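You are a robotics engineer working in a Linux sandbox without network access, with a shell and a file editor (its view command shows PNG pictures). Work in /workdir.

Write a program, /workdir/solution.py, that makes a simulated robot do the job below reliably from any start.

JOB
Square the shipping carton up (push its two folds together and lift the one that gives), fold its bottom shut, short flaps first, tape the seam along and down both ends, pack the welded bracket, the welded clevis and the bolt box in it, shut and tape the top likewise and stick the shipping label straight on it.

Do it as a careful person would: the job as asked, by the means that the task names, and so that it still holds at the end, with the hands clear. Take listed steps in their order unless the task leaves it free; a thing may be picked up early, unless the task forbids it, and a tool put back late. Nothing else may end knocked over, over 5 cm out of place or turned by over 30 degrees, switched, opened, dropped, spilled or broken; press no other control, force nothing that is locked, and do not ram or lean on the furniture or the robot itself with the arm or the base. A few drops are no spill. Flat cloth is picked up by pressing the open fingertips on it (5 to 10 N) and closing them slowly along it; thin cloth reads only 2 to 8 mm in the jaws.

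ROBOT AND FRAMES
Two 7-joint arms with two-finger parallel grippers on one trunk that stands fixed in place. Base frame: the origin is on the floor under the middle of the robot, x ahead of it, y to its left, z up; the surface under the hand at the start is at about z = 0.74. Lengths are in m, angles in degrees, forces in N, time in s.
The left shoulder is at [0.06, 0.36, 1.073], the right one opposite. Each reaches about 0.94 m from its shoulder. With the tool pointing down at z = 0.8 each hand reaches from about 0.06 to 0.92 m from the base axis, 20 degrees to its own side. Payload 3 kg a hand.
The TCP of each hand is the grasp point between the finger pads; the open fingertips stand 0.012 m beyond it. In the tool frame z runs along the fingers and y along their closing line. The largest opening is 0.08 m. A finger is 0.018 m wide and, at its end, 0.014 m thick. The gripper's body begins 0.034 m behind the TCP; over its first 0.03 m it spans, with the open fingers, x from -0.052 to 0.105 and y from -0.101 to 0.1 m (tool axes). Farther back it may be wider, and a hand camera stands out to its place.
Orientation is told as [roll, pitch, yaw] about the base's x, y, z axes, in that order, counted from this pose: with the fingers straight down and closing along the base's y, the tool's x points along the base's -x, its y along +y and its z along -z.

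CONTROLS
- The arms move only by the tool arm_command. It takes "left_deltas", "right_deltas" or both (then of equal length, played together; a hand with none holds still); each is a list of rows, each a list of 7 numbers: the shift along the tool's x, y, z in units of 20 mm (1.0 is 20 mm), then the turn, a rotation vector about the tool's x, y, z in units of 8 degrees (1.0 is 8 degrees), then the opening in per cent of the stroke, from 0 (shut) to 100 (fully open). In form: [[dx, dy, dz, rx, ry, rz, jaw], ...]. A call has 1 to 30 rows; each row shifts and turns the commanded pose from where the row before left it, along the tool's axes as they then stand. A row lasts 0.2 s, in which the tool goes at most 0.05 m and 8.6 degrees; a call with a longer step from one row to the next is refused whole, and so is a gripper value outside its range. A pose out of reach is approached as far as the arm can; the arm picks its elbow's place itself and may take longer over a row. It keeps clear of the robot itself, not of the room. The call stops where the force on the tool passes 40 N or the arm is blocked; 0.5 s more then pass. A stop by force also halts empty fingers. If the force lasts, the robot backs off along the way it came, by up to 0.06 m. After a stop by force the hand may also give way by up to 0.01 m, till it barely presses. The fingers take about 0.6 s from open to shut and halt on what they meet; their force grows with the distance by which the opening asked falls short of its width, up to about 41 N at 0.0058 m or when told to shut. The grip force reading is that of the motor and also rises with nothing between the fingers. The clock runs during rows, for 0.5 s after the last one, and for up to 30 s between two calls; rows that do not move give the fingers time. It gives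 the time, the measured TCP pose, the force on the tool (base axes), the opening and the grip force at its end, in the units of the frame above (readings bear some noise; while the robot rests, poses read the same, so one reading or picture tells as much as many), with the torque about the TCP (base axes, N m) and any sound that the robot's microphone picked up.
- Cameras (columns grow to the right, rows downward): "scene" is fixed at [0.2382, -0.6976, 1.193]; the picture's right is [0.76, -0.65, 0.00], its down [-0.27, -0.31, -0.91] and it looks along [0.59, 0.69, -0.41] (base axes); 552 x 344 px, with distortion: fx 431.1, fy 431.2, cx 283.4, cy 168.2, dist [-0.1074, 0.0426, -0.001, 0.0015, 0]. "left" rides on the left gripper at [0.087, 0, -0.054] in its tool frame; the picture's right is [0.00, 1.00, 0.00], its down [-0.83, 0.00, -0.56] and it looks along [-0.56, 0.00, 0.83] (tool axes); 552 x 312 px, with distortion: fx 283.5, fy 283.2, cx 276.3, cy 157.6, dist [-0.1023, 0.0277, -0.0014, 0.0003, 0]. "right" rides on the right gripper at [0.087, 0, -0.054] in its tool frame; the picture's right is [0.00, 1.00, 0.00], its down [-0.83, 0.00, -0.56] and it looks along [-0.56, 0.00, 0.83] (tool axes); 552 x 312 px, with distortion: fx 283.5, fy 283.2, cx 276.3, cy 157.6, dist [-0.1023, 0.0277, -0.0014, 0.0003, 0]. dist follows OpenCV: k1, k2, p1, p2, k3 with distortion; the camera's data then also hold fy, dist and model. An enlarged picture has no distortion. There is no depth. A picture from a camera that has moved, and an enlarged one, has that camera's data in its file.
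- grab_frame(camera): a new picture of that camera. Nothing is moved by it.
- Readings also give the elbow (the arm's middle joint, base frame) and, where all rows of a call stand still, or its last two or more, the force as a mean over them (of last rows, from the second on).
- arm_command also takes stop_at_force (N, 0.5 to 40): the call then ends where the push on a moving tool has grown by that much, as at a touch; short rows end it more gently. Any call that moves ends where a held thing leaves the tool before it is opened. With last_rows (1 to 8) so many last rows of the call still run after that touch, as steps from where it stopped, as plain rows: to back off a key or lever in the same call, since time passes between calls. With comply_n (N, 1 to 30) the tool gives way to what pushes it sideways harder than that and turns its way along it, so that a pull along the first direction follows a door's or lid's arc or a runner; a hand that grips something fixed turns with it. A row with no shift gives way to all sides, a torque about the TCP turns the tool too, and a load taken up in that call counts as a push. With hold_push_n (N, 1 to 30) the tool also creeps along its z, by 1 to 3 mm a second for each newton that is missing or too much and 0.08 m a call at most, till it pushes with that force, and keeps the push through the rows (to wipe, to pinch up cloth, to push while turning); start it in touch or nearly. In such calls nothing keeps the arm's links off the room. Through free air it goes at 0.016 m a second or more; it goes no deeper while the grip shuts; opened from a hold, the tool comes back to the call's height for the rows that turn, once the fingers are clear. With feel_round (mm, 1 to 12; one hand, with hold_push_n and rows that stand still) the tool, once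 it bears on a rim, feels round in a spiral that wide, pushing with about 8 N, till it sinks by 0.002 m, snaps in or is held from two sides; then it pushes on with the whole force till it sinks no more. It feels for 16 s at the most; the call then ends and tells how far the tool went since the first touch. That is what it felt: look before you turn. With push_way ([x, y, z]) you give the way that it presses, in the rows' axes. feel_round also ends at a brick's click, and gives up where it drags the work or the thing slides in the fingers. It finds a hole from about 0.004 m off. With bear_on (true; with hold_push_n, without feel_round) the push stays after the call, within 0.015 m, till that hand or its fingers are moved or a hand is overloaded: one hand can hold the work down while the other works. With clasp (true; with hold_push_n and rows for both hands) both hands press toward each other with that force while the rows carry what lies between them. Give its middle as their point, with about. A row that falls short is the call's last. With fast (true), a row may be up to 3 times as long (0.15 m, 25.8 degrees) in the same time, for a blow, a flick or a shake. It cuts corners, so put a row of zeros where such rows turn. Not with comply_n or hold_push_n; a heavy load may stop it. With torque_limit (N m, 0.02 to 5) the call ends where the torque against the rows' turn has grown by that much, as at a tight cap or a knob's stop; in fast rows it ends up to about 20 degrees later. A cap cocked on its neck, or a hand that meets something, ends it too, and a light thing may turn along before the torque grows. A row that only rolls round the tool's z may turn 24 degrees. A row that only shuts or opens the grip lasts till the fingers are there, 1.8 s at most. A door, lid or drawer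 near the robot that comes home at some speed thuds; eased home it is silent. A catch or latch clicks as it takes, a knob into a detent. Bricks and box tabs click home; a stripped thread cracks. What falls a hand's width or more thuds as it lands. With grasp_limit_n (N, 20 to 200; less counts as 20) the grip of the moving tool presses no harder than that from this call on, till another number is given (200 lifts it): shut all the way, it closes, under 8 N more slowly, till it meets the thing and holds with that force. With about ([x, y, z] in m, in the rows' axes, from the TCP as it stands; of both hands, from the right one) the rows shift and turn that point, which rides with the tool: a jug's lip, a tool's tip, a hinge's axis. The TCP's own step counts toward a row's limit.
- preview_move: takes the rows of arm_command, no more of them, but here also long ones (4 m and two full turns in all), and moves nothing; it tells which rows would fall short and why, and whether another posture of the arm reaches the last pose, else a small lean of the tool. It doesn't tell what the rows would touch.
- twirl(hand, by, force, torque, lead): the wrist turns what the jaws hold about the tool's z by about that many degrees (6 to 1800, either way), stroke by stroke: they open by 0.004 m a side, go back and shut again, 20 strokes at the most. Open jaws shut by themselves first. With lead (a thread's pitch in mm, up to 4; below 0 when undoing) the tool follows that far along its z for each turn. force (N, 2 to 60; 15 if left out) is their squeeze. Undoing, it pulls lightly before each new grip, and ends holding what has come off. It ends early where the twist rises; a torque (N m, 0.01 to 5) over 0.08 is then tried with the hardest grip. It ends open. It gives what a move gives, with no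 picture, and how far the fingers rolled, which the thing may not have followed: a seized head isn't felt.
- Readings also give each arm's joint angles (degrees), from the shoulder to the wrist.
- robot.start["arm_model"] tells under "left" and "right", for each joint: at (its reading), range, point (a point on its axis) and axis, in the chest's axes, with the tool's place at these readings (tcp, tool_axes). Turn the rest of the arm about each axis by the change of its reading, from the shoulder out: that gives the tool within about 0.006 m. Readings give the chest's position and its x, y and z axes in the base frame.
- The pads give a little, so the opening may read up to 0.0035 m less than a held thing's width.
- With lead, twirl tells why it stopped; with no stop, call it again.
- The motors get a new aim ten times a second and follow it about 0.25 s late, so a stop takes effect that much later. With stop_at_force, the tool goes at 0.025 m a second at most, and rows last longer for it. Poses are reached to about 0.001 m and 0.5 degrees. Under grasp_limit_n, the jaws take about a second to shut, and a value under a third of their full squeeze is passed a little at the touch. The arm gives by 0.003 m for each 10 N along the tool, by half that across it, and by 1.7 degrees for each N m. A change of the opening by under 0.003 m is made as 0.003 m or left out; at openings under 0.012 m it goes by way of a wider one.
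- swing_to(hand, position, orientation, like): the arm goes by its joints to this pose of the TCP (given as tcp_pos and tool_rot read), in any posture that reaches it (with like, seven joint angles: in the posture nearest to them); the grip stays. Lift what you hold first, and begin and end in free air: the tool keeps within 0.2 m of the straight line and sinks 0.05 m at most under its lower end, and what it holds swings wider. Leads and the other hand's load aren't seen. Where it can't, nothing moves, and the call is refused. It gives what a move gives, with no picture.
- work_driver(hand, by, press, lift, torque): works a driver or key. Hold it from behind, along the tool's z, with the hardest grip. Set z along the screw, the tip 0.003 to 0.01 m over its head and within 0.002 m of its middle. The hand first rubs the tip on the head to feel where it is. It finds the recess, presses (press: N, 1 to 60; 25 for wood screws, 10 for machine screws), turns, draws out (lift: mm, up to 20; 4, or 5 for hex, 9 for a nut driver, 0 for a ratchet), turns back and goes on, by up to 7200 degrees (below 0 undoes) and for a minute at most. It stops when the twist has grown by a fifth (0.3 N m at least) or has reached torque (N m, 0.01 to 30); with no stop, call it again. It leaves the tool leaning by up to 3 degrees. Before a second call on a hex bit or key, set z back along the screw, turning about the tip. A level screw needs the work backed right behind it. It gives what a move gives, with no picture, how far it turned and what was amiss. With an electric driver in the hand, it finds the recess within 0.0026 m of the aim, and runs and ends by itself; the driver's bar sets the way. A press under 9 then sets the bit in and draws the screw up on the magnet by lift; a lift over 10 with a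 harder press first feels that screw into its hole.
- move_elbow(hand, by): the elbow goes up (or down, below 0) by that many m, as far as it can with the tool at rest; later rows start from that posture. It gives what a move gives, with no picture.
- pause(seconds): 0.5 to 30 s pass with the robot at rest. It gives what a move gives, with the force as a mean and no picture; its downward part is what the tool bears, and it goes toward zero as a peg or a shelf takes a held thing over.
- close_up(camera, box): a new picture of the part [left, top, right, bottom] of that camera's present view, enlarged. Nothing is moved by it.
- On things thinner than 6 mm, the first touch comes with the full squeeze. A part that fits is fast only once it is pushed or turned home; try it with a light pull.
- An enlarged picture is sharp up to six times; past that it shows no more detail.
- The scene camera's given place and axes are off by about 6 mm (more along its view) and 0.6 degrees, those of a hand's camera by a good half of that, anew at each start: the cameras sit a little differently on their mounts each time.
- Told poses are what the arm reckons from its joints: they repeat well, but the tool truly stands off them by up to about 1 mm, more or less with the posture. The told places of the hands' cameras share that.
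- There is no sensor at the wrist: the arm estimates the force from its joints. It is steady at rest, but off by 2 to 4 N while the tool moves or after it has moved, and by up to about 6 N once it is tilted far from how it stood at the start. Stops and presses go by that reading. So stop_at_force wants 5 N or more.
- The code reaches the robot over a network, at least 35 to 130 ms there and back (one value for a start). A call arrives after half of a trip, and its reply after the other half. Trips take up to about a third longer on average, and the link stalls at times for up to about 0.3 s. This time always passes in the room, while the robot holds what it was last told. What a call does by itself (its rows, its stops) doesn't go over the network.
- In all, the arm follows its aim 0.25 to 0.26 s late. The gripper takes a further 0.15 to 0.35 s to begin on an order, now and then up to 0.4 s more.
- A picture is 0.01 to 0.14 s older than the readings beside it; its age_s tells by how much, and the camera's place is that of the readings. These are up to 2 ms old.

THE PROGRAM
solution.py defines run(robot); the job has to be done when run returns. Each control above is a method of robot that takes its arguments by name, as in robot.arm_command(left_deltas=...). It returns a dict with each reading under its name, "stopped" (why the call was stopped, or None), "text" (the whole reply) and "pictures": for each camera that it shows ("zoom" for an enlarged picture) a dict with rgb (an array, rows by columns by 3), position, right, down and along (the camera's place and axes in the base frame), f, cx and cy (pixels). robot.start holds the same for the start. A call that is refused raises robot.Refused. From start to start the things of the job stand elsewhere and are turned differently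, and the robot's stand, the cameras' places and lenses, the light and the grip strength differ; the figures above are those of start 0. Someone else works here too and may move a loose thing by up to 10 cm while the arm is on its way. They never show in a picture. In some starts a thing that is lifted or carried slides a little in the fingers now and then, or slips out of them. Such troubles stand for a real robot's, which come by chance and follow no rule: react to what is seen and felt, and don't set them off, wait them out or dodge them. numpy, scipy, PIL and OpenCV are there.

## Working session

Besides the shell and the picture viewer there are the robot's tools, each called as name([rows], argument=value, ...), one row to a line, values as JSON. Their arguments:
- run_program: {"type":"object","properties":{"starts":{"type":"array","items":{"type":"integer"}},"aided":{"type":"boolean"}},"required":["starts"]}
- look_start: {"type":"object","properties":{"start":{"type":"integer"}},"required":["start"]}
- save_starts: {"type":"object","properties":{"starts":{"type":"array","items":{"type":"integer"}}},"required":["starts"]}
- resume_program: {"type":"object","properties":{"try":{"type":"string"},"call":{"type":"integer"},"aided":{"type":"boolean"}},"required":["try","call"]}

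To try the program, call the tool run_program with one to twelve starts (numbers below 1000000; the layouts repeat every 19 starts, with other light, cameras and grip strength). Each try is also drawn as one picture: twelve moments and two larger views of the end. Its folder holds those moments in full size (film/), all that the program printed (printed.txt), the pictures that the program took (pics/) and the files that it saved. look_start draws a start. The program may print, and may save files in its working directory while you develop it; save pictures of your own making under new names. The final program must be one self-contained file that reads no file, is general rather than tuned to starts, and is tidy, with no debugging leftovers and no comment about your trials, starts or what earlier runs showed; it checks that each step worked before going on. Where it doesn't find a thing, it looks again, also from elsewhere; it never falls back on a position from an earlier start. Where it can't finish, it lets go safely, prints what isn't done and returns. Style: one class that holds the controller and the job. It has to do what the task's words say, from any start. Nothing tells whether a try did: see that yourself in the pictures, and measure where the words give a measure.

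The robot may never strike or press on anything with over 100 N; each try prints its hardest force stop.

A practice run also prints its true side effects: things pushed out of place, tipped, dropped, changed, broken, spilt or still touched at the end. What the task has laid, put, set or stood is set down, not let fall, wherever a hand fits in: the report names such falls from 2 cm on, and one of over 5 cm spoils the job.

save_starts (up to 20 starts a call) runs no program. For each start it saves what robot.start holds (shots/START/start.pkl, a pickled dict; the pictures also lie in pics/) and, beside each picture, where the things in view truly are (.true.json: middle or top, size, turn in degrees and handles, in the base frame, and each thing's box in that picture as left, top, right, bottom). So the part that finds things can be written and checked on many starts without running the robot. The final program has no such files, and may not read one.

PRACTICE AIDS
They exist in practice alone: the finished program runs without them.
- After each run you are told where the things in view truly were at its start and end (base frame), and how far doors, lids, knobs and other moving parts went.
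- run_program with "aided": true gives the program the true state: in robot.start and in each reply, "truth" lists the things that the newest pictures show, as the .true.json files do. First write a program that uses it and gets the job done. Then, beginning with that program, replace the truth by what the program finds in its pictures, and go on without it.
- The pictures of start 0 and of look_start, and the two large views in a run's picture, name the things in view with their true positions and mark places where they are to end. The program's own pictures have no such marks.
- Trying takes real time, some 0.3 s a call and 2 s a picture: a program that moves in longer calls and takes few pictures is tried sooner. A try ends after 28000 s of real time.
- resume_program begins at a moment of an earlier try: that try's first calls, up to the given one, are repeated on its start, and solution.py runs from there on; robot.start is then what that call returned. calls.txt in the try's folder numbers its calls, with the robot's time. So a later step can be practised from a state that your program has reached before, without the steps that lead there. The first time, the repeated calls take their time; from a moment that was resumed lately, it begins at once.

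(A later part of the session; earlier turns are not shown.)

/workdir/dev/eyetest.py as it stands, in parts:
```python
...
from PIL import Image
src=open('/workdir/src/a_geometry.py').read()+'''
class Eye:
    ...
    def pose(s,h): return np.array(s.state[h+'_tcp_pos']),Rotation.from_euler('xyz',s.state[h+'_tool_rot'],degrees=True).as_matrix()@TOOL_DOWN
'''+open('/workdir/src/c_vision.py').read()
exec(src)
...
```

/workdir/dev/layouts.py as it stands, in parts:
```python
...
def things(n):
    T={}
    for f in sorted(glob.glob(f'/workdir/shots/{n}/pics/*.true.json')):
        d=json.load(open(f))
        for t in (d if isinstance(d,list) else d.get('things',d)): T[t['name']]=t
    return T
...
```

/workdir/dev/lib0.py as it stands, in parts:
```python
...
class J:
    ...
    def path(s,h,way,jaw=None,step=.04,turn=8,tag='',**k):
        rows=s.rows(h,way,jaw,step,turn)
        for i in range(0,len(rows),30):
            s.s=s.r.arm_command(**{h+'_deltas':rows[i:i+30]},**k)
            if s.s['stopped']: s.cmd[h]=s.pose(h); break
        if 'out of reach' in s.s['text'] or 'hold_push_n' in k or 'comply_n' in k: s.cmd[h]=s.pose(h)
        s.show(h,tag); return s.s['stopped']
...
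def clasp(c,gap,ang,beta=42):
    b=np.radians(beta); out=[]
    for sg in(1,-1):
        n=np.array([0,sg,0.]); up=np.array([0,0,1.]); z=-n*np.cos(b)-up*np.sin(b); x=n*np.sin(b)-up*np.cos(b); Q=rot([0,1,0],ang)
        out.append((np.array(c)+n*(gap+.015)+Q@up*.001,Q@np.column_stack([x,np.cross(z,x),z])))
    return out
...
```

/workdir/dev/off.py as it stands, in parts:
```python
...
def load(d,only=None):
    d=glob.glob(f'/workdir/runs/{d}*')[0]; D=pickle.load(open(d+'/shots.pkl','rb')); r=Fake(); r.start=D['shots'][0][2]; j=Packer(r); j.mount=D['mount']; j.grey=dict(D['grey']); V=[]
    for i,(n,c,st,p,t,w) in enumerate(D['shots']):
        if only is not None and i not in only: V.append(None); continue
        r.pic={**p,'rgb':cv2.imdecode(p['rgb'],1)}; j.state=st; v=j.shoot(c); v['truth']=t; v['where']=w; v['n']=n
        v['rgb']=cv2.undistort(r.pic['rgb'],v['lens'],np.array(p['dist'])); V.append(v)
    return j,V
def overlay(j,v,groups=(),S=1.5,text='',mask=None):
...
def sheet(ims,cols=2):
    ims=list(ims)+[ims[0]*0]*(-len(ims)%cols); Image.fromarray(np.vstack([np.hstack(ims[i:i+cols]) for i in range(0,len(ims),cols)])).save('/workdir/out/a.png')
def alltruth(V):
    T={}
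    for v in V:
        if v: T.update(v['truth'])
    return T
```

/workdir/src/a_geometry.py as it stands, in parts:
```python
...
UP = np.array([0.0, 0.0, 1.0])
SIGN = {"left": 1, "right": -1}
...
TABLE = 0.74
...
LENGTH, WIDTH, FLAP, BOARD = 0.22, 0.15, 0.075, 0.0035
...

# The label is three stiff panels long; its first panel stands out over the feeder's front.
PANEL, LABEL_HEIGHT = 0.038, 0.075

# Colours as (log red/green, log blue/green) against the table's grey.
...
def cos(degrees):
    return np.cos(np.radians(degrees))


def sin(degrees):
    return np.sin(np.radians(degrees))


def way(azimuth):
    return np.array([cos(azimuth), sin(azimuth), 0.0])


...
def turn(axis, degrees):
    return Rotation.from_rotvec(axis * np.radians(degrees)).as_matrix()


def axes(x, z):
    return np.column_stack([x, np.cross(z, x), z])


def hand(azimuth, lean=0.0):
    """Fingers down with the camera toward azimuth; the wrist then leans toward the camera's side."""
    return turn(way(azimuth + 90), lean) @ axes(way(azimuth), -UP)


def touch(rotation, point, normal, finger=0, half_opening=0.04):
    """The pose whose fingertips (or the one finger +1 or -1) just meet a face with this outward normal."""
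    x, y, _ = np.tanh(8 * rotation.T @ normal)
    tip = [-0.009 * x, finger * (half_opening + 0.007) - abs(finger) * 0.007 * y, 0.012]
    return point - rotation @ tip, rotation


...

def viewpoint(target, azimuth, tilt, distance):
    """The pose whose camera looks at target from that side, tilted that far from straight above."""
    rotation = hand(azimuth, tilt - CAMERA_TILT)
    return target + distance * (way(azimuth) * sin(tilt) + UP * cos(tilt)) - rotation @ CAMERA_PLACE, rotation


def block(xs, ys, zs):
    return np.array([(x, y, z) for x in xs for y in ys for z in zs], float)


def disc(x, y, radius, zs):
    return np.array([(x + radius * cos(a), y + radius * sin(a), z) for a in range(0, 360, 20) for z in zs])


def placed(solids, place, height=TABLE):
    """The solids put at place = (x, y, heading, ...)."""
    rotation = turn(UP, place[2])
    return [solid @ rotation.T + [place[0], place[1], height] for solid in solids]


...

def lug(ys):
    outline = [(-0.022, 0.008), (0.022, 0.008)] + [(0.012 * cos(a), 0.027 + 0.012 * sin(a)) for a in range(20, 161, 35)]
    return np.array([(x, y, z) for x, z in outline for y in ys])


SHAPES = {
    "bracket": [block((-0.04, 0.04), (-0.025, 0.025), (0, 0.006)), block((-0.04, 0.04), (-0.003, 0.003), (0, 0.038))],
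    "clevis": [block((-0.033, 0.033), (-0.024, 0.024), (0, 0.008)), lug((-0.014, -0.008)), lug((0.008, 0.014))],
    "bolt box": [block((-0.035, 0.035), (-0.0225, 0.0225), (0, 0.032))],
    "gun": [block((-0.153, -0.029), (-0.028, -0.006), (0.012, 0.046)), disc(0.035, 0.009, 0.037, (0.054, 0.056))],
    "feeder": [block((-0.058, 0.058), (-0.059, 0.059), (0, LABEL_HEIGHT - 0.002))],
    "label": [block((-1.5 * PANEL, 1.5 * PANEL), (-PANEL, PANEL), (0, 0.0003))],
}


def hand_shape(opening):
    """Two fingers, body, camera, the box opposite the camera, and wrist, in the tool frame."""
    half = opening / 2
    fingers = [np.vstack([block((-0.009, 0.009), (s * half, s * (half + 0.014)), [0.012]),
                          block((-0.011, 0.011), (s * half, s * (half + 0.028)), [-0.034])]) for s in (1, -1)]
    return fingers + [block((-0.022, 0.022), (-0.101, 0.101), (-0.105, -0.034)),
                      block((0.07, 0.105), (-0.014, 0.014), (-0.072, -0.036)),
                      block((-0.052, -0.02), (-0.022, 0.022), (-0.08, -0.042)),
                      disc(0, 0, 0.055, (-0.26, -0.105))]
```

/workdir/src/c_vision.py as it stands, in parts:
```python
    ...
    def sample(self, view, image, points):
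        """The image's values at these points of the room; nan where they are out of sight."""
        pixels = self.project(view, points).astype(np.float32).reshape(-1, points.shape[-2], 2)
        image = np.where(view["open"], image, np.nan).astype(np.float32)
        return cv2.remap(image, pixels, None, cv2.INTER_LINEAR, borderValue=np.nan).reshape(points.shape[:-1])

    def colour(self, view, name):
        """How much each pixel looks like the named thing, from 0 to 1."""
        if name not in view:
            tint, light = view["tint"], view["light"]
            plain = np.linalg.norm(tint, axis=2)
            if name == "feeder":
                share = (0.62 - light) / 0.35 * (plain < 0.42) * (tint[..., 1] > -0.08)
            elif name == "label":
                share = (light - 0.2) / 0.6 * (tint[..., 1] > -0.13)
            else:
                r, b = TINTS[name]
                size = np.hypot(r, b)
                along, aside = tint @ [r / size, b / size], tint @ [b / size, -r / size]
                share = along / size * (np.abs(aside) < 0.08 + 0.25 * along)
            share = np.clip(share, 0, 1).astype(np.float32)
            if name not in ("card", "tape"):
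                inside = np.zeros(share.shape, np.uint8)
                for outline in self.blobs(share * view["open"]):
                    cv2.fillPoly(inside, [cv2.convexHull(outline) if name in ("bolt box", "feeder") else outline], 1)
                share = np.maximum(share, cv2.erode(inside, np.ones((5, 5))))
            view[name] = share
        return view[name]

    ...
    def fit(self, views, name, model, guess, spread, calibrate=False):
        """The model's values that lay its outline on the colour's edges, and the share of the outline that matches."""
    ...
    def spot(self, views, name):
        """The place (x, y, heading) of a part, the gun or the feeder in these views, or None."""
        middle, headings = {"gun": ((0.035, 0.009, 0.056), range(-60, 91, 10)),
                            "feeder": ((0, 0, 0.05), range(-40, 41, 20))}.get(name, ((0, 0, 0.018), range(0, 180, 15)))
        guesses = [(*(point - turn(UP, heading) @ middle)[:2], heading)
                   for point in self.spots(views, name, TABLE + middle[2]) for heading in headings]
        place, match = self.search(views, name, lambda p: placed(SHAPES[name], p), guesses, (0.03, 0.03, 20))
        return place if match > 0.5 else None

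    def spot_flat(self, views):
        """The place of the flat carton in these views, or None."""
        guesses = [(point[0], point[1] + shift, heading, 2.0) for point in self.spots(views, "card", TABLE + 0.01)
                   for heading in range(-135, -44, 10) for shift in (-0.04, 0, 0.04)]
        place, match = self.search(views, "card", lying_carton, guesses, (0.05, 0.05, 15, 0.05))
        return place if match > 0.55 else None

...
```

View /workdir/out/a.png

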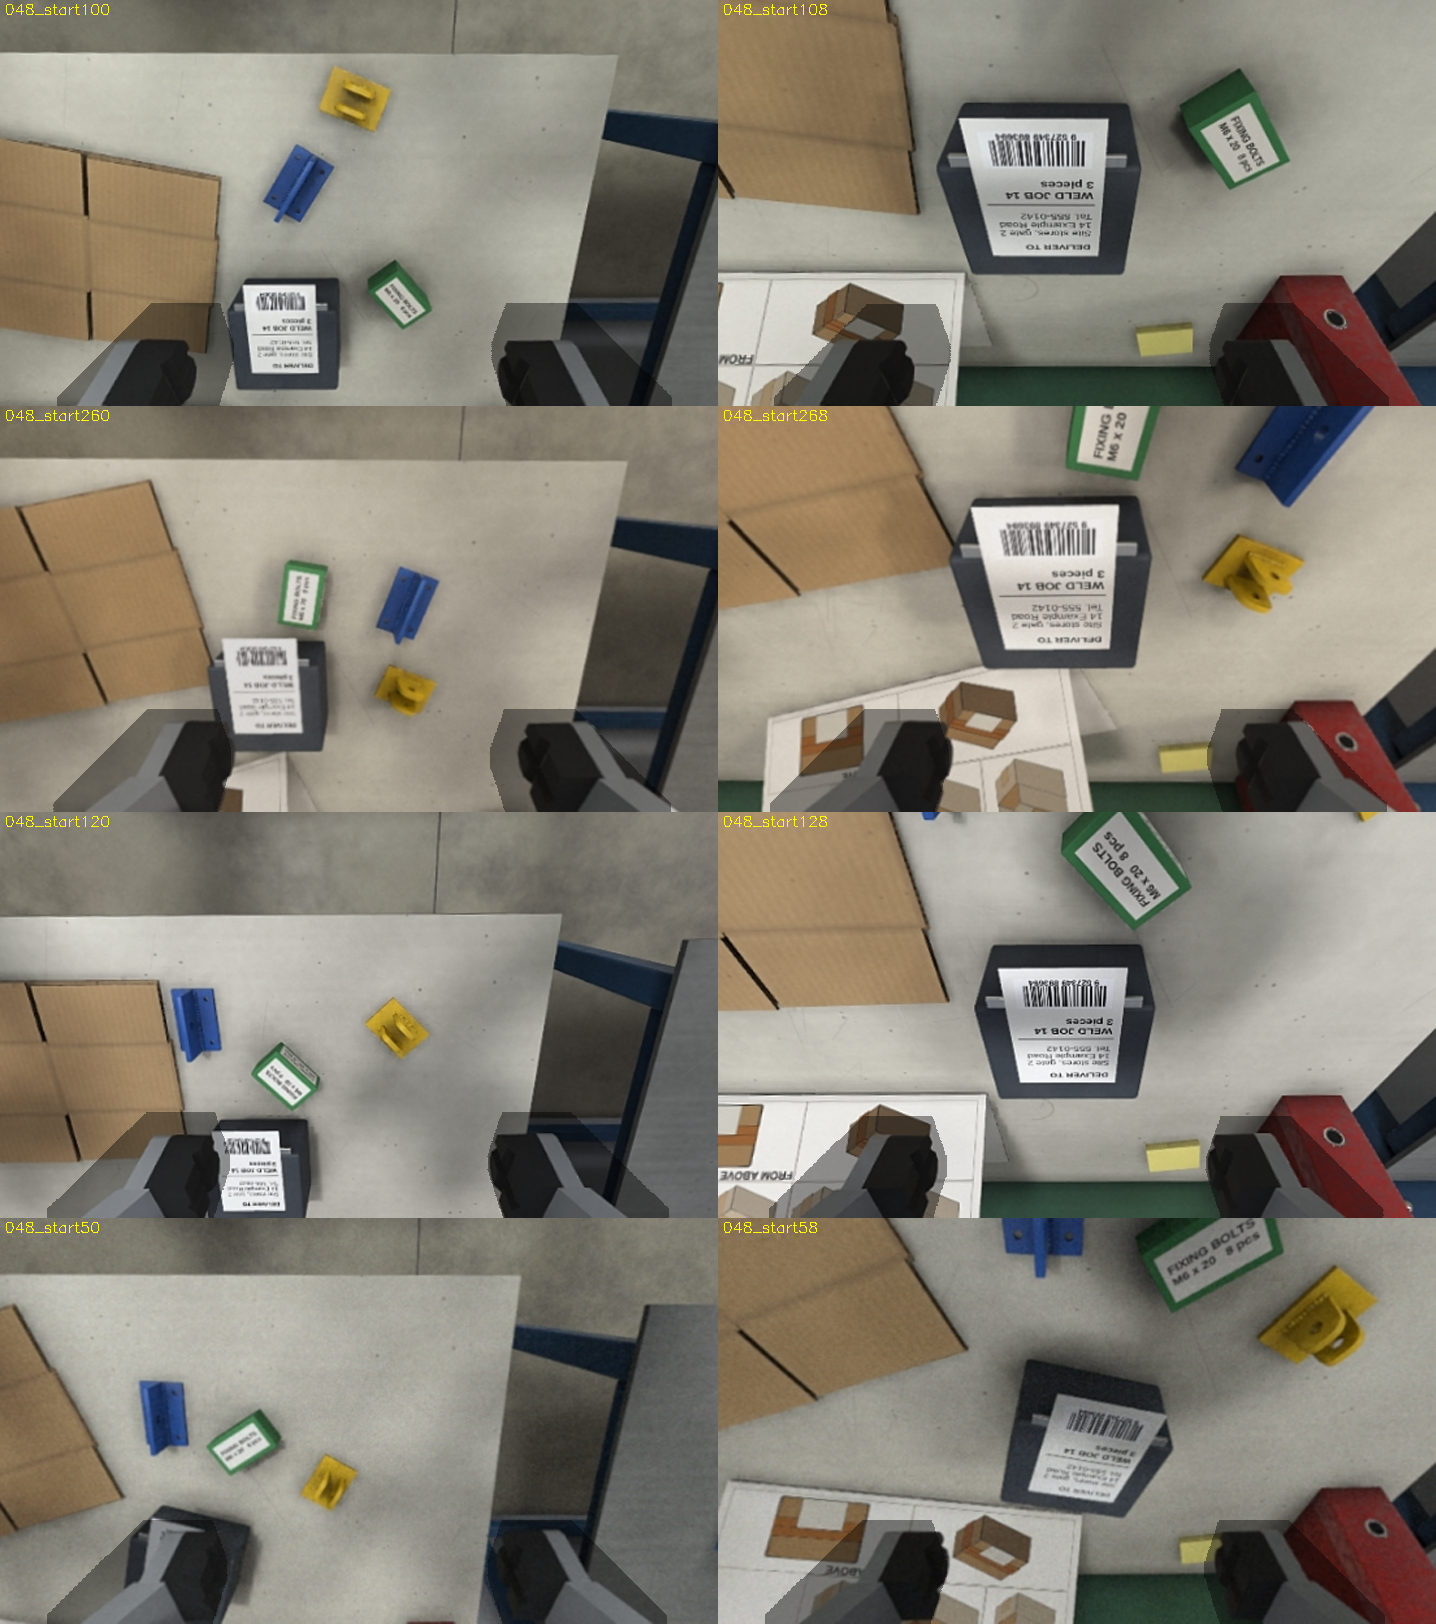

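```bash
cd /workdir; cat > /tmp/t1.py <<'E'
exec(open('/workdir/dev/off.py').read())
import layouts
for n in range(19):
    T=layouts.things(n)
    if 'label feeder' in T and 'shipping label' in T:
        f,l=T['label feeder'],T['shipping label']; d=turn(UP,-(f['yaw']+90))@(np.array(l['centre'])-f['centre']); print(n,f['centre'],f['yaw']+90,l['yaw']-f['yaw'],d*1e3)
for d in('048_start10','048_start26','048_start12','048_start5'):
    j,V=load(d,only=(0,6,8)); T=alltruth(V); f=T['label feeder']; R=turn(UP,f['yaw']+90); c=np.array([*f['centre'][:2],TABLE])
    for i in (0,6,8):
        v=V[i]; o=[]
        for p in([.02,.05,.0715],[.02,-.05,.0715],[-.05,0,.03],[.02,.033,.075]):
            q=(c+R@p)[None]; o.append('%.2f %.2f L%.2f'%(j.sample(v,v['tint'][...,0],q)[0],j.sample(v,v['tint'][...,1],q)[0],j.sample(v,v['light'],q)[0]))
        print(d,i,' | '.join(o))
E
python3 /tmp/t1.py
```

```text
0 [0.846, 0.14, 0.777] 0.0 0.0 [-26.   0.  38.]
2 [0.846, -0.06, 0.777] 0.0 0.0 [-26.   0.  38.]
4 [0.766, 0.05, 0.777] -28.0 0.0 [-25.9415  -0.2025  38.    ]
6 [0.854, -0.028, 0.777] -19.0 0.0 [-25.297   -0.2495  38.    ]
8 [0.825, 0.131, 0.777] -34.0 0.0 [-26.0675  -0.6957  38.    ]
9 [0.846, -0.01, 0.777] 0.0 0.0 [-26.   0.  38.]
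10 [0.846, 0.04, 0.777] 0.0 0.0 [-26.   0.  38.]
11 [0.877, 0.046, 0.777] -3.0 0.0 [-26.0167  -0.3621  38.    ]
12 [0.896, -0.01, 0.777] 0.0 0.0 [-26.   0.  38.]
13 [0.8, 0.067, 0.777] 30.0 0.0 [-25.5526  -0.2583  38.    ]
14 [0.846, 0.04, 0.777] 0.0 0.0 [-26.   0.  38.]
15 [0.818, 0.029, 0.777] 15.0 0.0 [-25.9599  -0.291   38.    ]
18 [0.846, -0.06, 0.777] 0.0 0.0 [-26.   0.  38.]
048_start10 0 -0.08 0.15 L0.39 | -0.05 0.09 L0.71 | -0.01 0.07 L1.35 | -0.07 0.14 L0.43
048_start10 6 -0.10 0.15 L0.40 | -0.04 0.10 L0.65 | -0.01 0.06 L1.29 | -0.03 0.07 L0.87
048_start10 8 -0.08 0.15 L0.29 | -0.10 0.16 L0.34 | -0.02 0.05 L1.24 | -0.02 0.06 L0.98
048_start26 0 -0.07 0.13 L0.43 | nan nan Lnan | -0.03 0.08 L0.96 | -0.03 0.07 L1.06
048_start26 6 -0.08 0.14 L0.50 | -0.08 0.15 L0.49 | -0.03 0.09 L1.31 | -0.03 0.08 L1.43
048_start26 8 -0.06 0.15 L0.34 | -0.10 0.15 L0.42 | -0.03 0.08 L1.43 | -0.02 0.05 L0.96
048_start12 0 -0.08 0.15 L0.44 | nan nan Lnan | -0.02 0.05 L1.11 | -0.03 0.05 L0.95
048_start12 6 -0.08 0.15 L0.46 | -0.08 0.15 L0.47 | -0.02 0.05 L1.51 | -0.02 0.05 L1.42
048_start12 8 -0.08 0.15 L0.35 | -0.09 0.15 L0.44 | -0.07 0.11 L0.25 | -0.02 0.05 L1.29
048_start5 0 nan nan Lnan | nan nan Lnan | nan nan Lnan | nan nan Lnan
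048_start5 6 -0.06 0.17 L0.34 | -0.08 0.17 L0.35 | -0.03 0.07 L1.22 | -0.02 0.05 L1.14
048_start5 8 -0.08 0.16 L0.38 | -0.07 0.16 L0.34 | -0.02 0.12 L0.18 | -0.03 0.06 L1.20
```

```bash
cd /workdir; cat dev/layouts.py; cat > /tmp/t1.py <<'E'
import sys; sys.path.insert(0,'/workdir/dev')
import layouts, numpy as np
for n in range(19):
    T={**layouts.things(n+19),**layouts.things(n)}
    o=f'{n:2d} '
    for k,s in(('shipping carton','flat'),('label feeder','fd'),('red tape gun','gun'),('welded bracket','br'),('welded clevis','cl'),('bolt box','bb')):
        t=T.get(k); o+=f"{s} {t['centre'][0]:.3f} {t['centre'][1]:+.3f} {t['yaw']:+4.0f} | " if t else f'{s} ?'+' '*17+'| '
    print(o)
E
python3 /tmp/t1.py; cat dev/coll.py | head -60
```

```text
import json,glob,numpy as np,cv2
from PIL import Image
def things(n):
    T={}
    for f in sorted(glob.glob(f'/workdir/shots/{n}/pics/*.true.json')):
        d=json.load(open(f))
        for t in (d if isinstance(d,list) else d.get('things',d)): T[t['name']]=t
    return T
if __name__=='__main__':
    ims=[]
    for n in range(19):
        T=things(n); S=330; im=np.full((int(.55*S),int(1.35*S),3),255,np.uint8)
        P=lambda x,y:(int((.5-y)*S),int((1.0-x)*S))
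        for x in(.52,.6,.7,.8,.9): cv2.line(im,P(x,.5),P(x,-.85),(225,225,225))
        for y in np.arange(-.8,.5,.1): cv2.line(im,P(.45,y),P(1,y),(150,150,150) if abs(y)<.01 else (225,225,225))
        row=f'{n:2d} '
        for k,col in(('shipping carton',(170,120,50)),('welded bracket',(0,0,255)),('welded clevis',(200,180,0)),('bolt box',(0,160,0)),('label feeder',(0,0,0)),('shipping label',(255,0,255)),('tape gun',(255,0,0))):
            t=next((v for m,v in T.items() if m==k or (k=='tape gun' and 'gun' in m and 'size' in v)),None)
            if t is None: row+='   ?  |'; continue
            c=np.array(t['centre'][:2]); a=np.radians(t['yaw']); u=np.array([np.cos(a),np.sin(a)]); v=np.array([-u[1],u[0]]); L,W=t['size'][:2]
            if k=='shipping carton': c=c+u*.075; L,W=.37,.251
            cv2.polylines(im,[np.array([P(*(c+i*u*L/2+j*v*W/2)) for i,j in((1,1),(1,-1),(-1,-1),(-1,1))])],True,col)
            if k!='shipping label': row+='%.2f %5.2f %4.0f |'%(*t['centre'][:2],t['yaw'])
        print(row); cv2.putText(im,str(n),(3,15),0,.5,(0,0,0)); cv2.rectangle(im,(0,0),(im.shape[1]-1,im.shape[0]-1),(0,0,0)); ims.append(im)
    ims+= [ims[0]*0]*2
    Image.fromarray(np.vstack([np.hstack(ims[i:i+3]) for i in range(0,21,3)])).save('/workdir/out/a.png')
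 0 flat 0.730 -0.075  -90 | fd 0.846 +0.140  -90 | gun ?                 | br 0.712 +0.127 -101 | cl 0.706 +0.284  +32 | bb 0.587 +0.106 +147 | 
 1 flat 0.743 -0.088  -95 | fd ?                 | gun ?                 | br 0.848 +0.288  -32 | cl 0.751 +0.363 -174 | bb 0.693 +0.172 +154 | 
 2 flat 0.779 -0.292 -101 | fd 0.846 -0.060  -90 | gun 0.744 -0.656  +10 | br 0.726 -0.062 -101 | cl 0.606 +0.076  -38 | bb 0.615 -0.074  +27 | 
 3 flat 0.730 -0.175  -90 | fd ?                 | gun ?                 | br 0.704 -0.008 +169 | cl 0.646 +0.166   +1 | bb 0.571 +0.069  -69 | 
 4 flat 0.697 -0.172  -73 | fd 0.766 +0.050 -118 | gun ?                 | br 0.654 +0.191  -88 | cl 0.767 +0.252 -128 | bb 0.582 +0.013  -92 | 
 5 flat 0.713 -0.323  -73 | fd ?                 | gun ?                 | br 0.687 -0.113   -3 | cl 0.780 +0.083 +149 | bb 0.718 -0.015 +123 | 
 6 flat 0.675 -0.211 -101 | fd 0.854 -0.028 -109 | gun ?                 | br 0.672 +0.165 -119 | cl 0.675 -0.002  +35 | bb 0.816 +0.178 +114 | 
 7 flat 0.695 -0.197  -79 | fd ?                 | gun ?                 | br 0.691 +0.170 +160 | cl 0.806 +0.173 -112 | bb 0.676 +0.048 +170 | 
 8 flat 0.722 -0.087  -84 | fd 0.825 +0.131 -124 | gun ?                 | br 0.773 +0.327  +53 | cl 0.590 +0.060 +172 | bb 0.649 +0.181  -57 | 
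 9 flat 0.730 -0.225  -90 | fd 0.846 -0.010  -90 | gun ?                 | br 0.693 -0.057 -128 | cl 0.646 +0.134 -104 | bb 0.768 +0.122 +112 | 
10 flat 0.767 -0.165 -101 | fd 0.846 +0.040  -90 | gun ?                 | br 0.672 +0.054 +148 | cl 0.577 +0.120 -111 | bb 0.811 +0.175  +39 | 
11 flat 0.738 -0.197 -110 | fd 0.877 +0.046  -93 | gun ?                 | br 0.693 +0.002 -113 | cl 0.763 +0.276  +50 | bb 0.689 +0.154  -27 | 
12 flat 0.780 -0.225  -90 | fd 0.896 -0.010  -90 | gun 0.794 -0.606  +10 | br 0.704 -0.079 -180 | cl 0.716 +0.167  +44 | bb 0.774 +0.029 -138 | 
13 flat 0.713 -0.200  -62 | fd 0.800 +0.067  -60 | gun ?                 | br 0.622 +0.031 -163 | cl 0.607 +0.265 +123 | bb 0.594 +0.161  +81 | 
14 flat 0.730 -0.175  -90 | fd 0.846 +0.040  -90 | gun ?                 | br 0.719 +0.241  +88 | cl 0.661 +0.150  +22 | bb 0.608 +0.006 +144 | 
15 flat 0.694 -0.212  -58 | fd 0.818 +0.029  -75 | gun ?                 | br 0.615 +0.070   +7 | cl 0.659 -0.015 -131 | bb 0.833 +0.200  +26 | 
16 flat 0.730 -0.225  -90 | fd 0.846 -0.010  -90 | gun ?                 | br 0.730 +0.077 +176 | cl 0.765 +0.165 +121 | bb 0.585 +0.034 +146 | 
17 flat 0.669 -0.227  -54 | fd ?                 | gun 0.738 -0.644  +26 | br 0.828 +0.159 +144 | cl 0.702 +0.040   +2 | bb 0.612 -0.038 +111 | 
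18 flat 0.730 -0.275  -90 | fd 0.846 -0.060  -90 | gun 0.744 -0.656  +10 | br 0.638 -0.130 -179 | cl 0.626 +0.086 -176 | bb 0.709 -0.048  -74 | 
import sys; sys.path.insert(0,'/workdir/dev')
from kin import *
from lib0 import rpy,rot,frame,unit
np.set_printoptions(precision=3,suppress=True,linewidth=160)
HAND=[([0,y,z],.022) for y in np.linspace(-.08,.08,7) for z in(-.055,-.085)]+[([.087,0,-.054],.02),([.05,0,-.08],.012),([-.04,0,-.06],.016),([0,0,-.125],.047),([0,0,-.16],.05)]
def spheres(a,q):
    p,R,P,X=a.fk(q); S=[(p+R@np.array(c),r) for c,r in HAND]
    j7=p-R[:,2]*.207
    S+=[(j7,.052),(j7-R[:,2]*.03,.045),((j7+P[5])/2,.052),(P[5],.058)]
    el=P[3]; fa=P[4]-X[4]*np.sign(X[4]@(P[4]-el))*.384
    S+=[(fa+(P[4]-fa)*t,.062) for t in(0,.15,.3,.45)]+[(fa+(P[4]-fa)*t+X[5]*s*.04,.045) for t in(.6,.75,.9,1) for s in(1,-1)]+[(el,.085)]
    return np.array([c for c,r in S]),np.array([r for c,r in S])
def gap(A,B): return (np.linalg.norm(A[0][:,None]-B[0][None],axis=2)-A[1][:,None]-B[1][None]).min()
def ik(a,p,R,q=None,j3=45):
    q=(a.q0 if q is None else q).copy(); p0,Ra=a.fk(q)[:2]; rv=Rot.from_matrix(Ra.T@R).as_rotvec(); n=int(max(1,np.linalg.norm(p-p0)/.08,np.linalg.norm(rv)/.3)); mid=a.lim.mean(1); half=np.ptp(a.lim,axis=1)/2
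    for i in list(range(1,n+1))+[n]*2:
        pt,Rt=p0+(p-p0)*i/n,Ra@Rot.from_rotvec(rv*i/n).as_matrix()
        for k in range(14):
            pp,RR,P,A=a.fk(q); e=np.r_[pt-pp,.3*Rot.from_matrix(Rt@RR.T).as_rotvec()]
            J=np.r_[np.cross(A,pp-P).T,.3*A.T]; Ji=J.T@np.linalg.inv(J@J.T+2e-4*np.eye(6))
            g=-.3*((q-mid)/half)**7; g[2]+=.3*(np.radians(j3)-q[2]); g*=k<9
            d=Ji@e+g-Ji@(J@g); d*=min(1,.3/max(abs(d).max(),1e-9)); q=np.clip(q+d,a.lim[:,0]+.02,a.lim[:,1]-.02)
    return q,np.linalg.norm(e)
A=arms(0); L,Rr=A['left'],A['right']
def dq(q): return ' '.join('%4d'%v for v in np.degrees(q))
def az(a): return np.array([np.cos(np.radians(a)),np.sin(np.radians(a)),0])
UP=np.array([0,0,1.])
def hand(cam_az,lean):
    x=az(cam_az); z=-UP; R=np.column_stack([x,np.cross(z,x),z]); return rot(np.cross(UP,x),lean)@R
```

```bash
cd /workdir; grep -n "table_edge" dev/*.py /tmp/*.py | head; grep -h "heard" runs/044_start0/log.txt | head -20 | cut -c1-220; head -c 1500 runs/044_start0/calls.txt; cat runs/048_start10/log.txt | head -20 | cut -c1-260
```

```text
dev/eyetest.py:25:    fe=e.table_edge(V,way(0),np.arange(.42,.64,.002),np.arange(-.5,.25,.01)); le=-e.table_edge(V,way(-90),np.arange(-.62,-.15,.002),np.arange(.58,.86,.01)); row+='edge %.3f %.3f '%(fe,le); e.left_edge=le
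/tmp/t.py:21:    print(r,P('label'),j.table_edge(V[:2],way(0),np.arange(.44,.62,.002),np.arange(-.5,.25,.01)),-j.table_edge(V[:1],way(-90),np.arange(-.58,-.15,.002),np.arange(.58,.86,.01)))
touch 612.2 at 121.4 -69.4 F 5.0 -1.7 L [-2.6, 5.8, 9.6] ['heard: rip'] [-16.  64.  23.  61.  72.  80.  66.]
wall 613.7 at 120.9 -49.6 F 5.2 -1.9 L [-2.7, 5.8, 9.7] ['heard: rip, snap, rip'] [-16.  62.  23.  62.  72.  80.  68.]
wall 616.2 at 119.9 -0.9 F 5.4 -1.0 L [-3.0, 5.9, 10.0] ['heard: rip'] [-17.  57.  24.  64.  72.  80.  71.]
top 619.9 at 88.7 12.0 F 1.1 5.6 L [-2.2, 5.1, 9.4] ['heard: rip'] [-20.  50.  25.  76.  75.  79.  67.]
top 621.9 at 48.5 12.1 F -0.5 8.2 L [-2.3, 5.3, 9.5] ['heard: rip'] [-23.  40.  27.  91.  78.  78.  58.]
top 624.2 at -0.8 12.0 F 0.8 6.6 L [-1.4, 4.8, 8.7] ['heard: rip'] [-27.  30.  29. 108.  82.  79.  47.]
top 634.3 at -51.0 11.7 F 0.3 7.7 L [-7.0, 2.8, 13.4] ['heard: rip'] [-31.  16.  30. 125.  86.  83.  31.]
top 637.5 at -111.4 11.2 F -3.2 7.5 L [-6.6, 2.5, 13.5] ['heard: rip, rip'] [-32.   2.  30. 143.  90.  88.  16.]
in 642.8 at -126.2 -22.7 F -7.5 0.4 L [-5.5, 2.1, 13.9] ['heard: rip'] [-31.   0.  29. 158.  91.  89. -24.]
down 644.3 at -125.0 -62.8 F -6.6 -0.8 L [-5.3, 2.0, 13.7] ['heard: rip, snap, rip'] [-30.  10.  28. 156.  89.  85. -30.]
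cut41 645.9 at -125.9 -58.5 F -5.0 -2.4 L [-5.1, 1.9, 13.3] ['heard: snap'] [-30.   8.  28. 154.  89.  86. -21.]
1 3.0 s arm_command
2 6.0 s arm_command
3 6.9 s arm_command
4 7.7 s arm_command
5 9.9 s arm_command
6 11.3 s arm_command
7 11.4 s grab_frame
8 13.6 s arm_command
9 14.8 s arm_command
10 15.6 s arm_command
11 16.9 s arm_command
12 18.3 s arm_command
13 19.6 s arm_command
14 21.0 s arm_command
15 22.4 s arm_command
16 23.7 s arm_command
17 25.1 s arm_command
18 26.5 s arm_command
19 27.8 s arm_command
20 29.2 s arm_command
21 30.6 s arm_command
22 31.9 s arm_command
23 32.0 s grab_frame
24 33.6 s arm_command
25 34.9 s arm_command
26 35.0 s grab_frame
27 36.5 s arm_command
28 37.9 s arm_command
29 38.0 s grab_frame
30 39.6 s arm_command
31 40.9 s arm_command
32 41.0 s grab_frame
33 42.6 s arm_command
34 43.9 s arm_command
35 44.0 s grab_frame
36 45.6 s arm_command
37 47.1 s arm_command
38 47.1 s grab_frame
39 48.8 s arm_command
40 50.1 s arm_command
41 51.6 s arm_command
42 53.6 s arm_command
43 53.6 s grab_frame
44 54.8 s arm_command
45 56.0 s arm_command
46 58.3 s arm_command
47 59.3 s arm_command
48 61.0 s arm_command
49 62.0 s arm_command
50 62.1 s grab_frame
51 63.9 s arm_command
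52 63.9 s grab_frame
53 67.7 s arm_command
54 67.8 s grab_frame
55 69.7 s arm_command
56 69.8 s grab_frame
57 71.7 s arm_command
58 74.2 s arm_command
59 74.3 s grab_frame
60 78.0 s arm_command
61 79.5 s arm_command
62 79.6 s grab_frame
63 80.9 s arm_command
64 83.1 s arm_command
65 83.2 s grab_frame
66 85.5 s arm_command
67 85.6 s grab_frame
68 88.0 s arm_command
69 88.1 s grab_frame
70 90.4 s arm#1 2 look/travel L 630,120,1092 F-1,2,-1 w80.0 q13,22,10,84,2,90,22 R 649,-400,1092 F-0,-1,0 w80.0 q-3,17,-1,90,-1,88,-4
#2 pic0 left
#3 pic1 right
[   0.7537   -0.2416 -101.0708    2.0017] [ 0.7468 -0.5571 10.4526]
#4 6 look/travel L 655,-4,1031 F-3,1,-2 w80.0 q17,29,18,85,-9,66,-13 R 711,-362,999 F1,0,1 w80.0 q-3,25,5,94,-10,67,-48
#5 pic2 left
#6 pic3 right
#7 9 look/travel L 754,50,1016 F-1,0,-2 w80.0 q12,46,21,61,-14,76,-60 R 787,-413,992 F0,-1,1 w80.0 q-12,36,12,78,-12,65,-108
#8 pic4 left
#9 pic5 right
#10 12 look/travel L 784,191,1060 F-2,-1,-2 w80.0 q2,39,16,64,-10,77,-52 R 727,-575,942 F0,-0,0 w80.0 q-17,33,3,93,-19,53,-94
#11 pic6 left
#12 pic7 right
#13 16 look/travel L 753,59,950 F-0,0,-1 w80.0 q20,39,5,82,-10,49,30 R 724,-556,904 F-0,-0,1 w80.0 q-10,48,-6,68,-4,81,-24
#14 pic8 left
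#15 pic9 right
#16 20 look/travel L 669,99,902 F-2,0,-0 w80.0 q17,34,4,94,12,59,54 R 671,-519,890 F-0,-2,-0 w80.0 q-4,25,-10,117,-1,29,28
#17 pic10 left
#18 pic11 right
#19 24 rest/travel L 501,420,1070 F-2,-1,1 w80.0 q2,-18,-9,138,-3,60,-6 R 500,-420,1070 F-0,-2,-1 w80.0 q1,-18,-8,138,-3,60,-5
```

```bash
cd /workdir; python3 - <<'E'
import re
p='src/a_geometry.py'; s=open(p).read()
s=s.replace('''def lug(ys):
    outline = [(-0.022, 0.008), (0.022, 0.008)] + [(0.012 * cos(a), 0.027 + 0.012 * sin(a)) for a in range(20, 161, 35)]
''','''def lug(ys):
    outline = [(-0.022, 0.0045), (0.022, 0.0045)] + [(0.0137 * cos(a), 0.027 + 0.0137 * sin(a)) for a in range(20, 161, 35)]
''')
a=s.index('SHAPES = {'); b=s.index('def hand_shape')
s=s[:a]+'''SHAPES = {
    "bracket": [block((-0.04, 0.04), (-0.025, 0.025), (0, 0.006)), block((-0.04, 0.04), (-0.003, 0.003), (0, 0.038))],
    "clevis": [block((-0.033, 0.033), (-0.024, 0.024), (0, 0.0045)), lug((-0.0135, -0.008)), lug((0.008, 0.0135))],
    "bolt box": [block((-0.035, 0.035), (-0.0225, 0.0225), (0, 0.032))],
    "gun": [np.vstack([block((-0.1515, -0.024), (-0.0272, -0.0072), (0.015, 0.0425)),
                       block((-0.1515, -0.024), (-0.0247, -0.0097), (0.0125, 0.045))]),
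            disc(0.0365, 0.0095, 0.0363, (0.053, 0.055))],
    "feeder": [block((-0.0237, 0.084), (-0.0587, 0.0587), (0, 0.0715))],
    "label": [block((-1.5 * PANEL, 1.5 * PANEL), (-PANEL, PANEL), (0, 0.0003))],
}


'''+s[b:]
s=s.replace('''# The label is three stiff panels long; its first panel stands out over the feeder's front.
PANEL, LABEL_HEIGHT = 0.038, 0.075
''','''# The label is three stiff panels long; the feeder's place is that of the label's middle on it.
PANEL, LABEL_HEIGHT = 0.038, 0.075

# The parts: the width that is gripped, and the TCP's height for a deep grip and for one by the very top.
PARTS = {"bracket": (0.006, 0.768, 0.783), "clevis": (0.027, 0.768, 0.784), "bolt box": (0.045, 0.762, 0.777)}
''')
s=s.replace('''def viewpoint(''','''def clasp(centre, azimuth, gap, roll, lean):
    """Both hands' poses with their fingertips gap to either side of centre, rolled about the line between them."""
    return [touch(turn(way(azimuth), roll) @ hand(azimuth + (0 if sign * lean > 0 else 180), lean),
                  centre + sign * gap * way(azimuth), sign * way(azimuth)) for sign in SIGN.values()]


def on_flap(hinge, outward, angle, radius, gap):
    """A point gap off the outer face of a flap that is turned inward by angle, and that face's normal."""
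    normal = outward * cos(angle) + UP * sin(angle)
    return hinge + radius * (UP * cos(angle) - outward * sin(angle)) + normal * (BOARD / 2 + gap), normal


def pinch(hinge, heading, pitch, short):
    """Fingers that close in an upright plane, pitched down, with their tips short of a label's first hinge."""
    along = way(heading) * cos(pitch) - UP * sin(pitch)
    return hinge - (short + 0.012) * along, axes(way(heading + 90), along)


def viewpoint(''')
open(p,'w').write(s)

p='src/c_vision.py'; s=open(p).read()
s=s.replace('''            plain = np.linalg.norm(tint, axis=2)
''','')
s=s.replace('''                share = (0.62 - light) / 0.35 * (plain < 0.42) * (tint[..., 1] > -0.08)
            elif name == "label":
                share = (light - 0.2) / 0.6 * (tint[..., 1] > -0.13)
''','''                share = (0.9 - light) / 0.5 * (np.abs(cv2.blur(tint, (3, 3)) - [-0.08, 0.19]).max(axis=2) < 0.14)
            elif name == "label":
                share = cv2.morphologyEx((light - 0.3) / 0.6 * (tint[..., 1] > -0.1), cv2.MORPH_CLOSE, np.ones((5, 5)))
''')
s=s.replace('if name not in ("card", "tape"):','if name not in ("card", "tape", "label"):')
s=s.replace('"feeder": ((0, 0, 0.05), range(-40, 41, 20))','"feeder": ((0.03, 0, 0.05), range(-40, 41, 20))')
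open(p,'w').write(s)
E
cat > /tmp/t1.py <<'E'
exec(open('/workdir/dev/off.py').read())
ims=[]
for d in('048_start10','048_start26','048_start12','048_start5'):
    j,V=load(d,only=(0,1,2,3,4,5,6,8)); T=alltruth(V); l=T['shipping label']; t=np.array([*l['centre'][:2],l['yaw']+90])
    f=j.spot_flat(V[1:2]); p,m=j.fit([V[i] for i in(0,1,4,5)],'card',lying_carton,f,(.03,.03,5,.05),True); j.mount={'left':p[4:10],'right':p[10:]}
    for i in (0,2,4,6,8):
        f=j.spot([V[i]],'feeder'); o=f'{d} {i} '
        if f is not None:
            l,m=j.fit([V[i]],'label',lambda p:placed(SHAPES['label'],p,TABLE+LABEL_HEIGHT),f,(.005,.005,3))
            o+=f'{(f-t)*[1e3,1e3,1]} {(l-t)*[1e3,1e3,1]} {m:.2f}'
        print(o)
        if i in(0,8): ims.append(overlay(j,V[i],[placed(SHAPES['feeder'],f)] if f is not None else [],S=1.2,mask='feeder'))
sheet(ims)
E
python3 /tmp/t1.py
```

```text
048_start10 0 [ 0.8407 -0.552  -0.1285] [-0.0302 -0.4868 -0.3635] 0.95
048_start10 2 [ 0.9765  0.7931 -0.2062] [-0.5626  0.7318 -0.0848] 0.95
048_start10 4 [ 1.7688 -0.1875  0.098 ] [ 1.6732  0.1076 -0.0645] 0.71
048_start10 6 [ 1.0284 -1.2082  0.8616] [ 1.1792 -0.4796  0.5849] 0.72
048_start10 8 [ 0.3408  0.1427 -0.3923] [-1.1502  0.0427 -0.2828] 0.95
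048_start26 0 [ 1.5756 -0.6063 -1.1882] [ 2.3294  0.0548 -0.8838] 0.68
048_start26 2 [ 1.4881  0.0924 -0.1757] [-0.2488  0.4024 -0.0702] 0.94
048_start26 4 [ 1.1392 -0.819   0.1606] [ 1.4204  0.5191 -0.2605] 0.63
048_start26 6 [-0.2005 -1.2759 -0.4309] [ 1.5994 -0.1698  0.3825] 0.70
048_start26 8 [ 1.524   0.5495 -0.464 ] [-1.1097  0.4539 -0.3007] 0.92
048_start12 0 
048_start12 2 [ 0.8622  2.7702 -0.0783] [-0.2459  2.4233  0.1618] 0.94
048_start12 4 [ 0.604   1.9052 -0.0057] [ 1.2663  2.4228 -0.0058] 0.68
048_start12 6 [0.5249 0.6097 0.7128] [1.4617 1.6664 0.572 ] 0.72
048_start12 8 [0.3406 1.5365 0.1211] [-1.7175  1.1469 -0.1215] 0.97
048_start5 0 
048_start5 2 [ 0.2985  0.0681 -0.1844] [-1.0962  1.0294 -0.1496] 0.97
048_start5 4 [ 0.6915 -0.4657 -0.4705] [ 0.2166  0.4083 -0.3456] 0.93
048_start5 6 [ 0.5242 -1.7194 -0.5566] [ 1.9172  0.4006 -0.5945] 0.73
048_start5 8 [ 1.0802  1.62   -0.4649] [-1.5776  2.2074 -0.5571] 0.95
```

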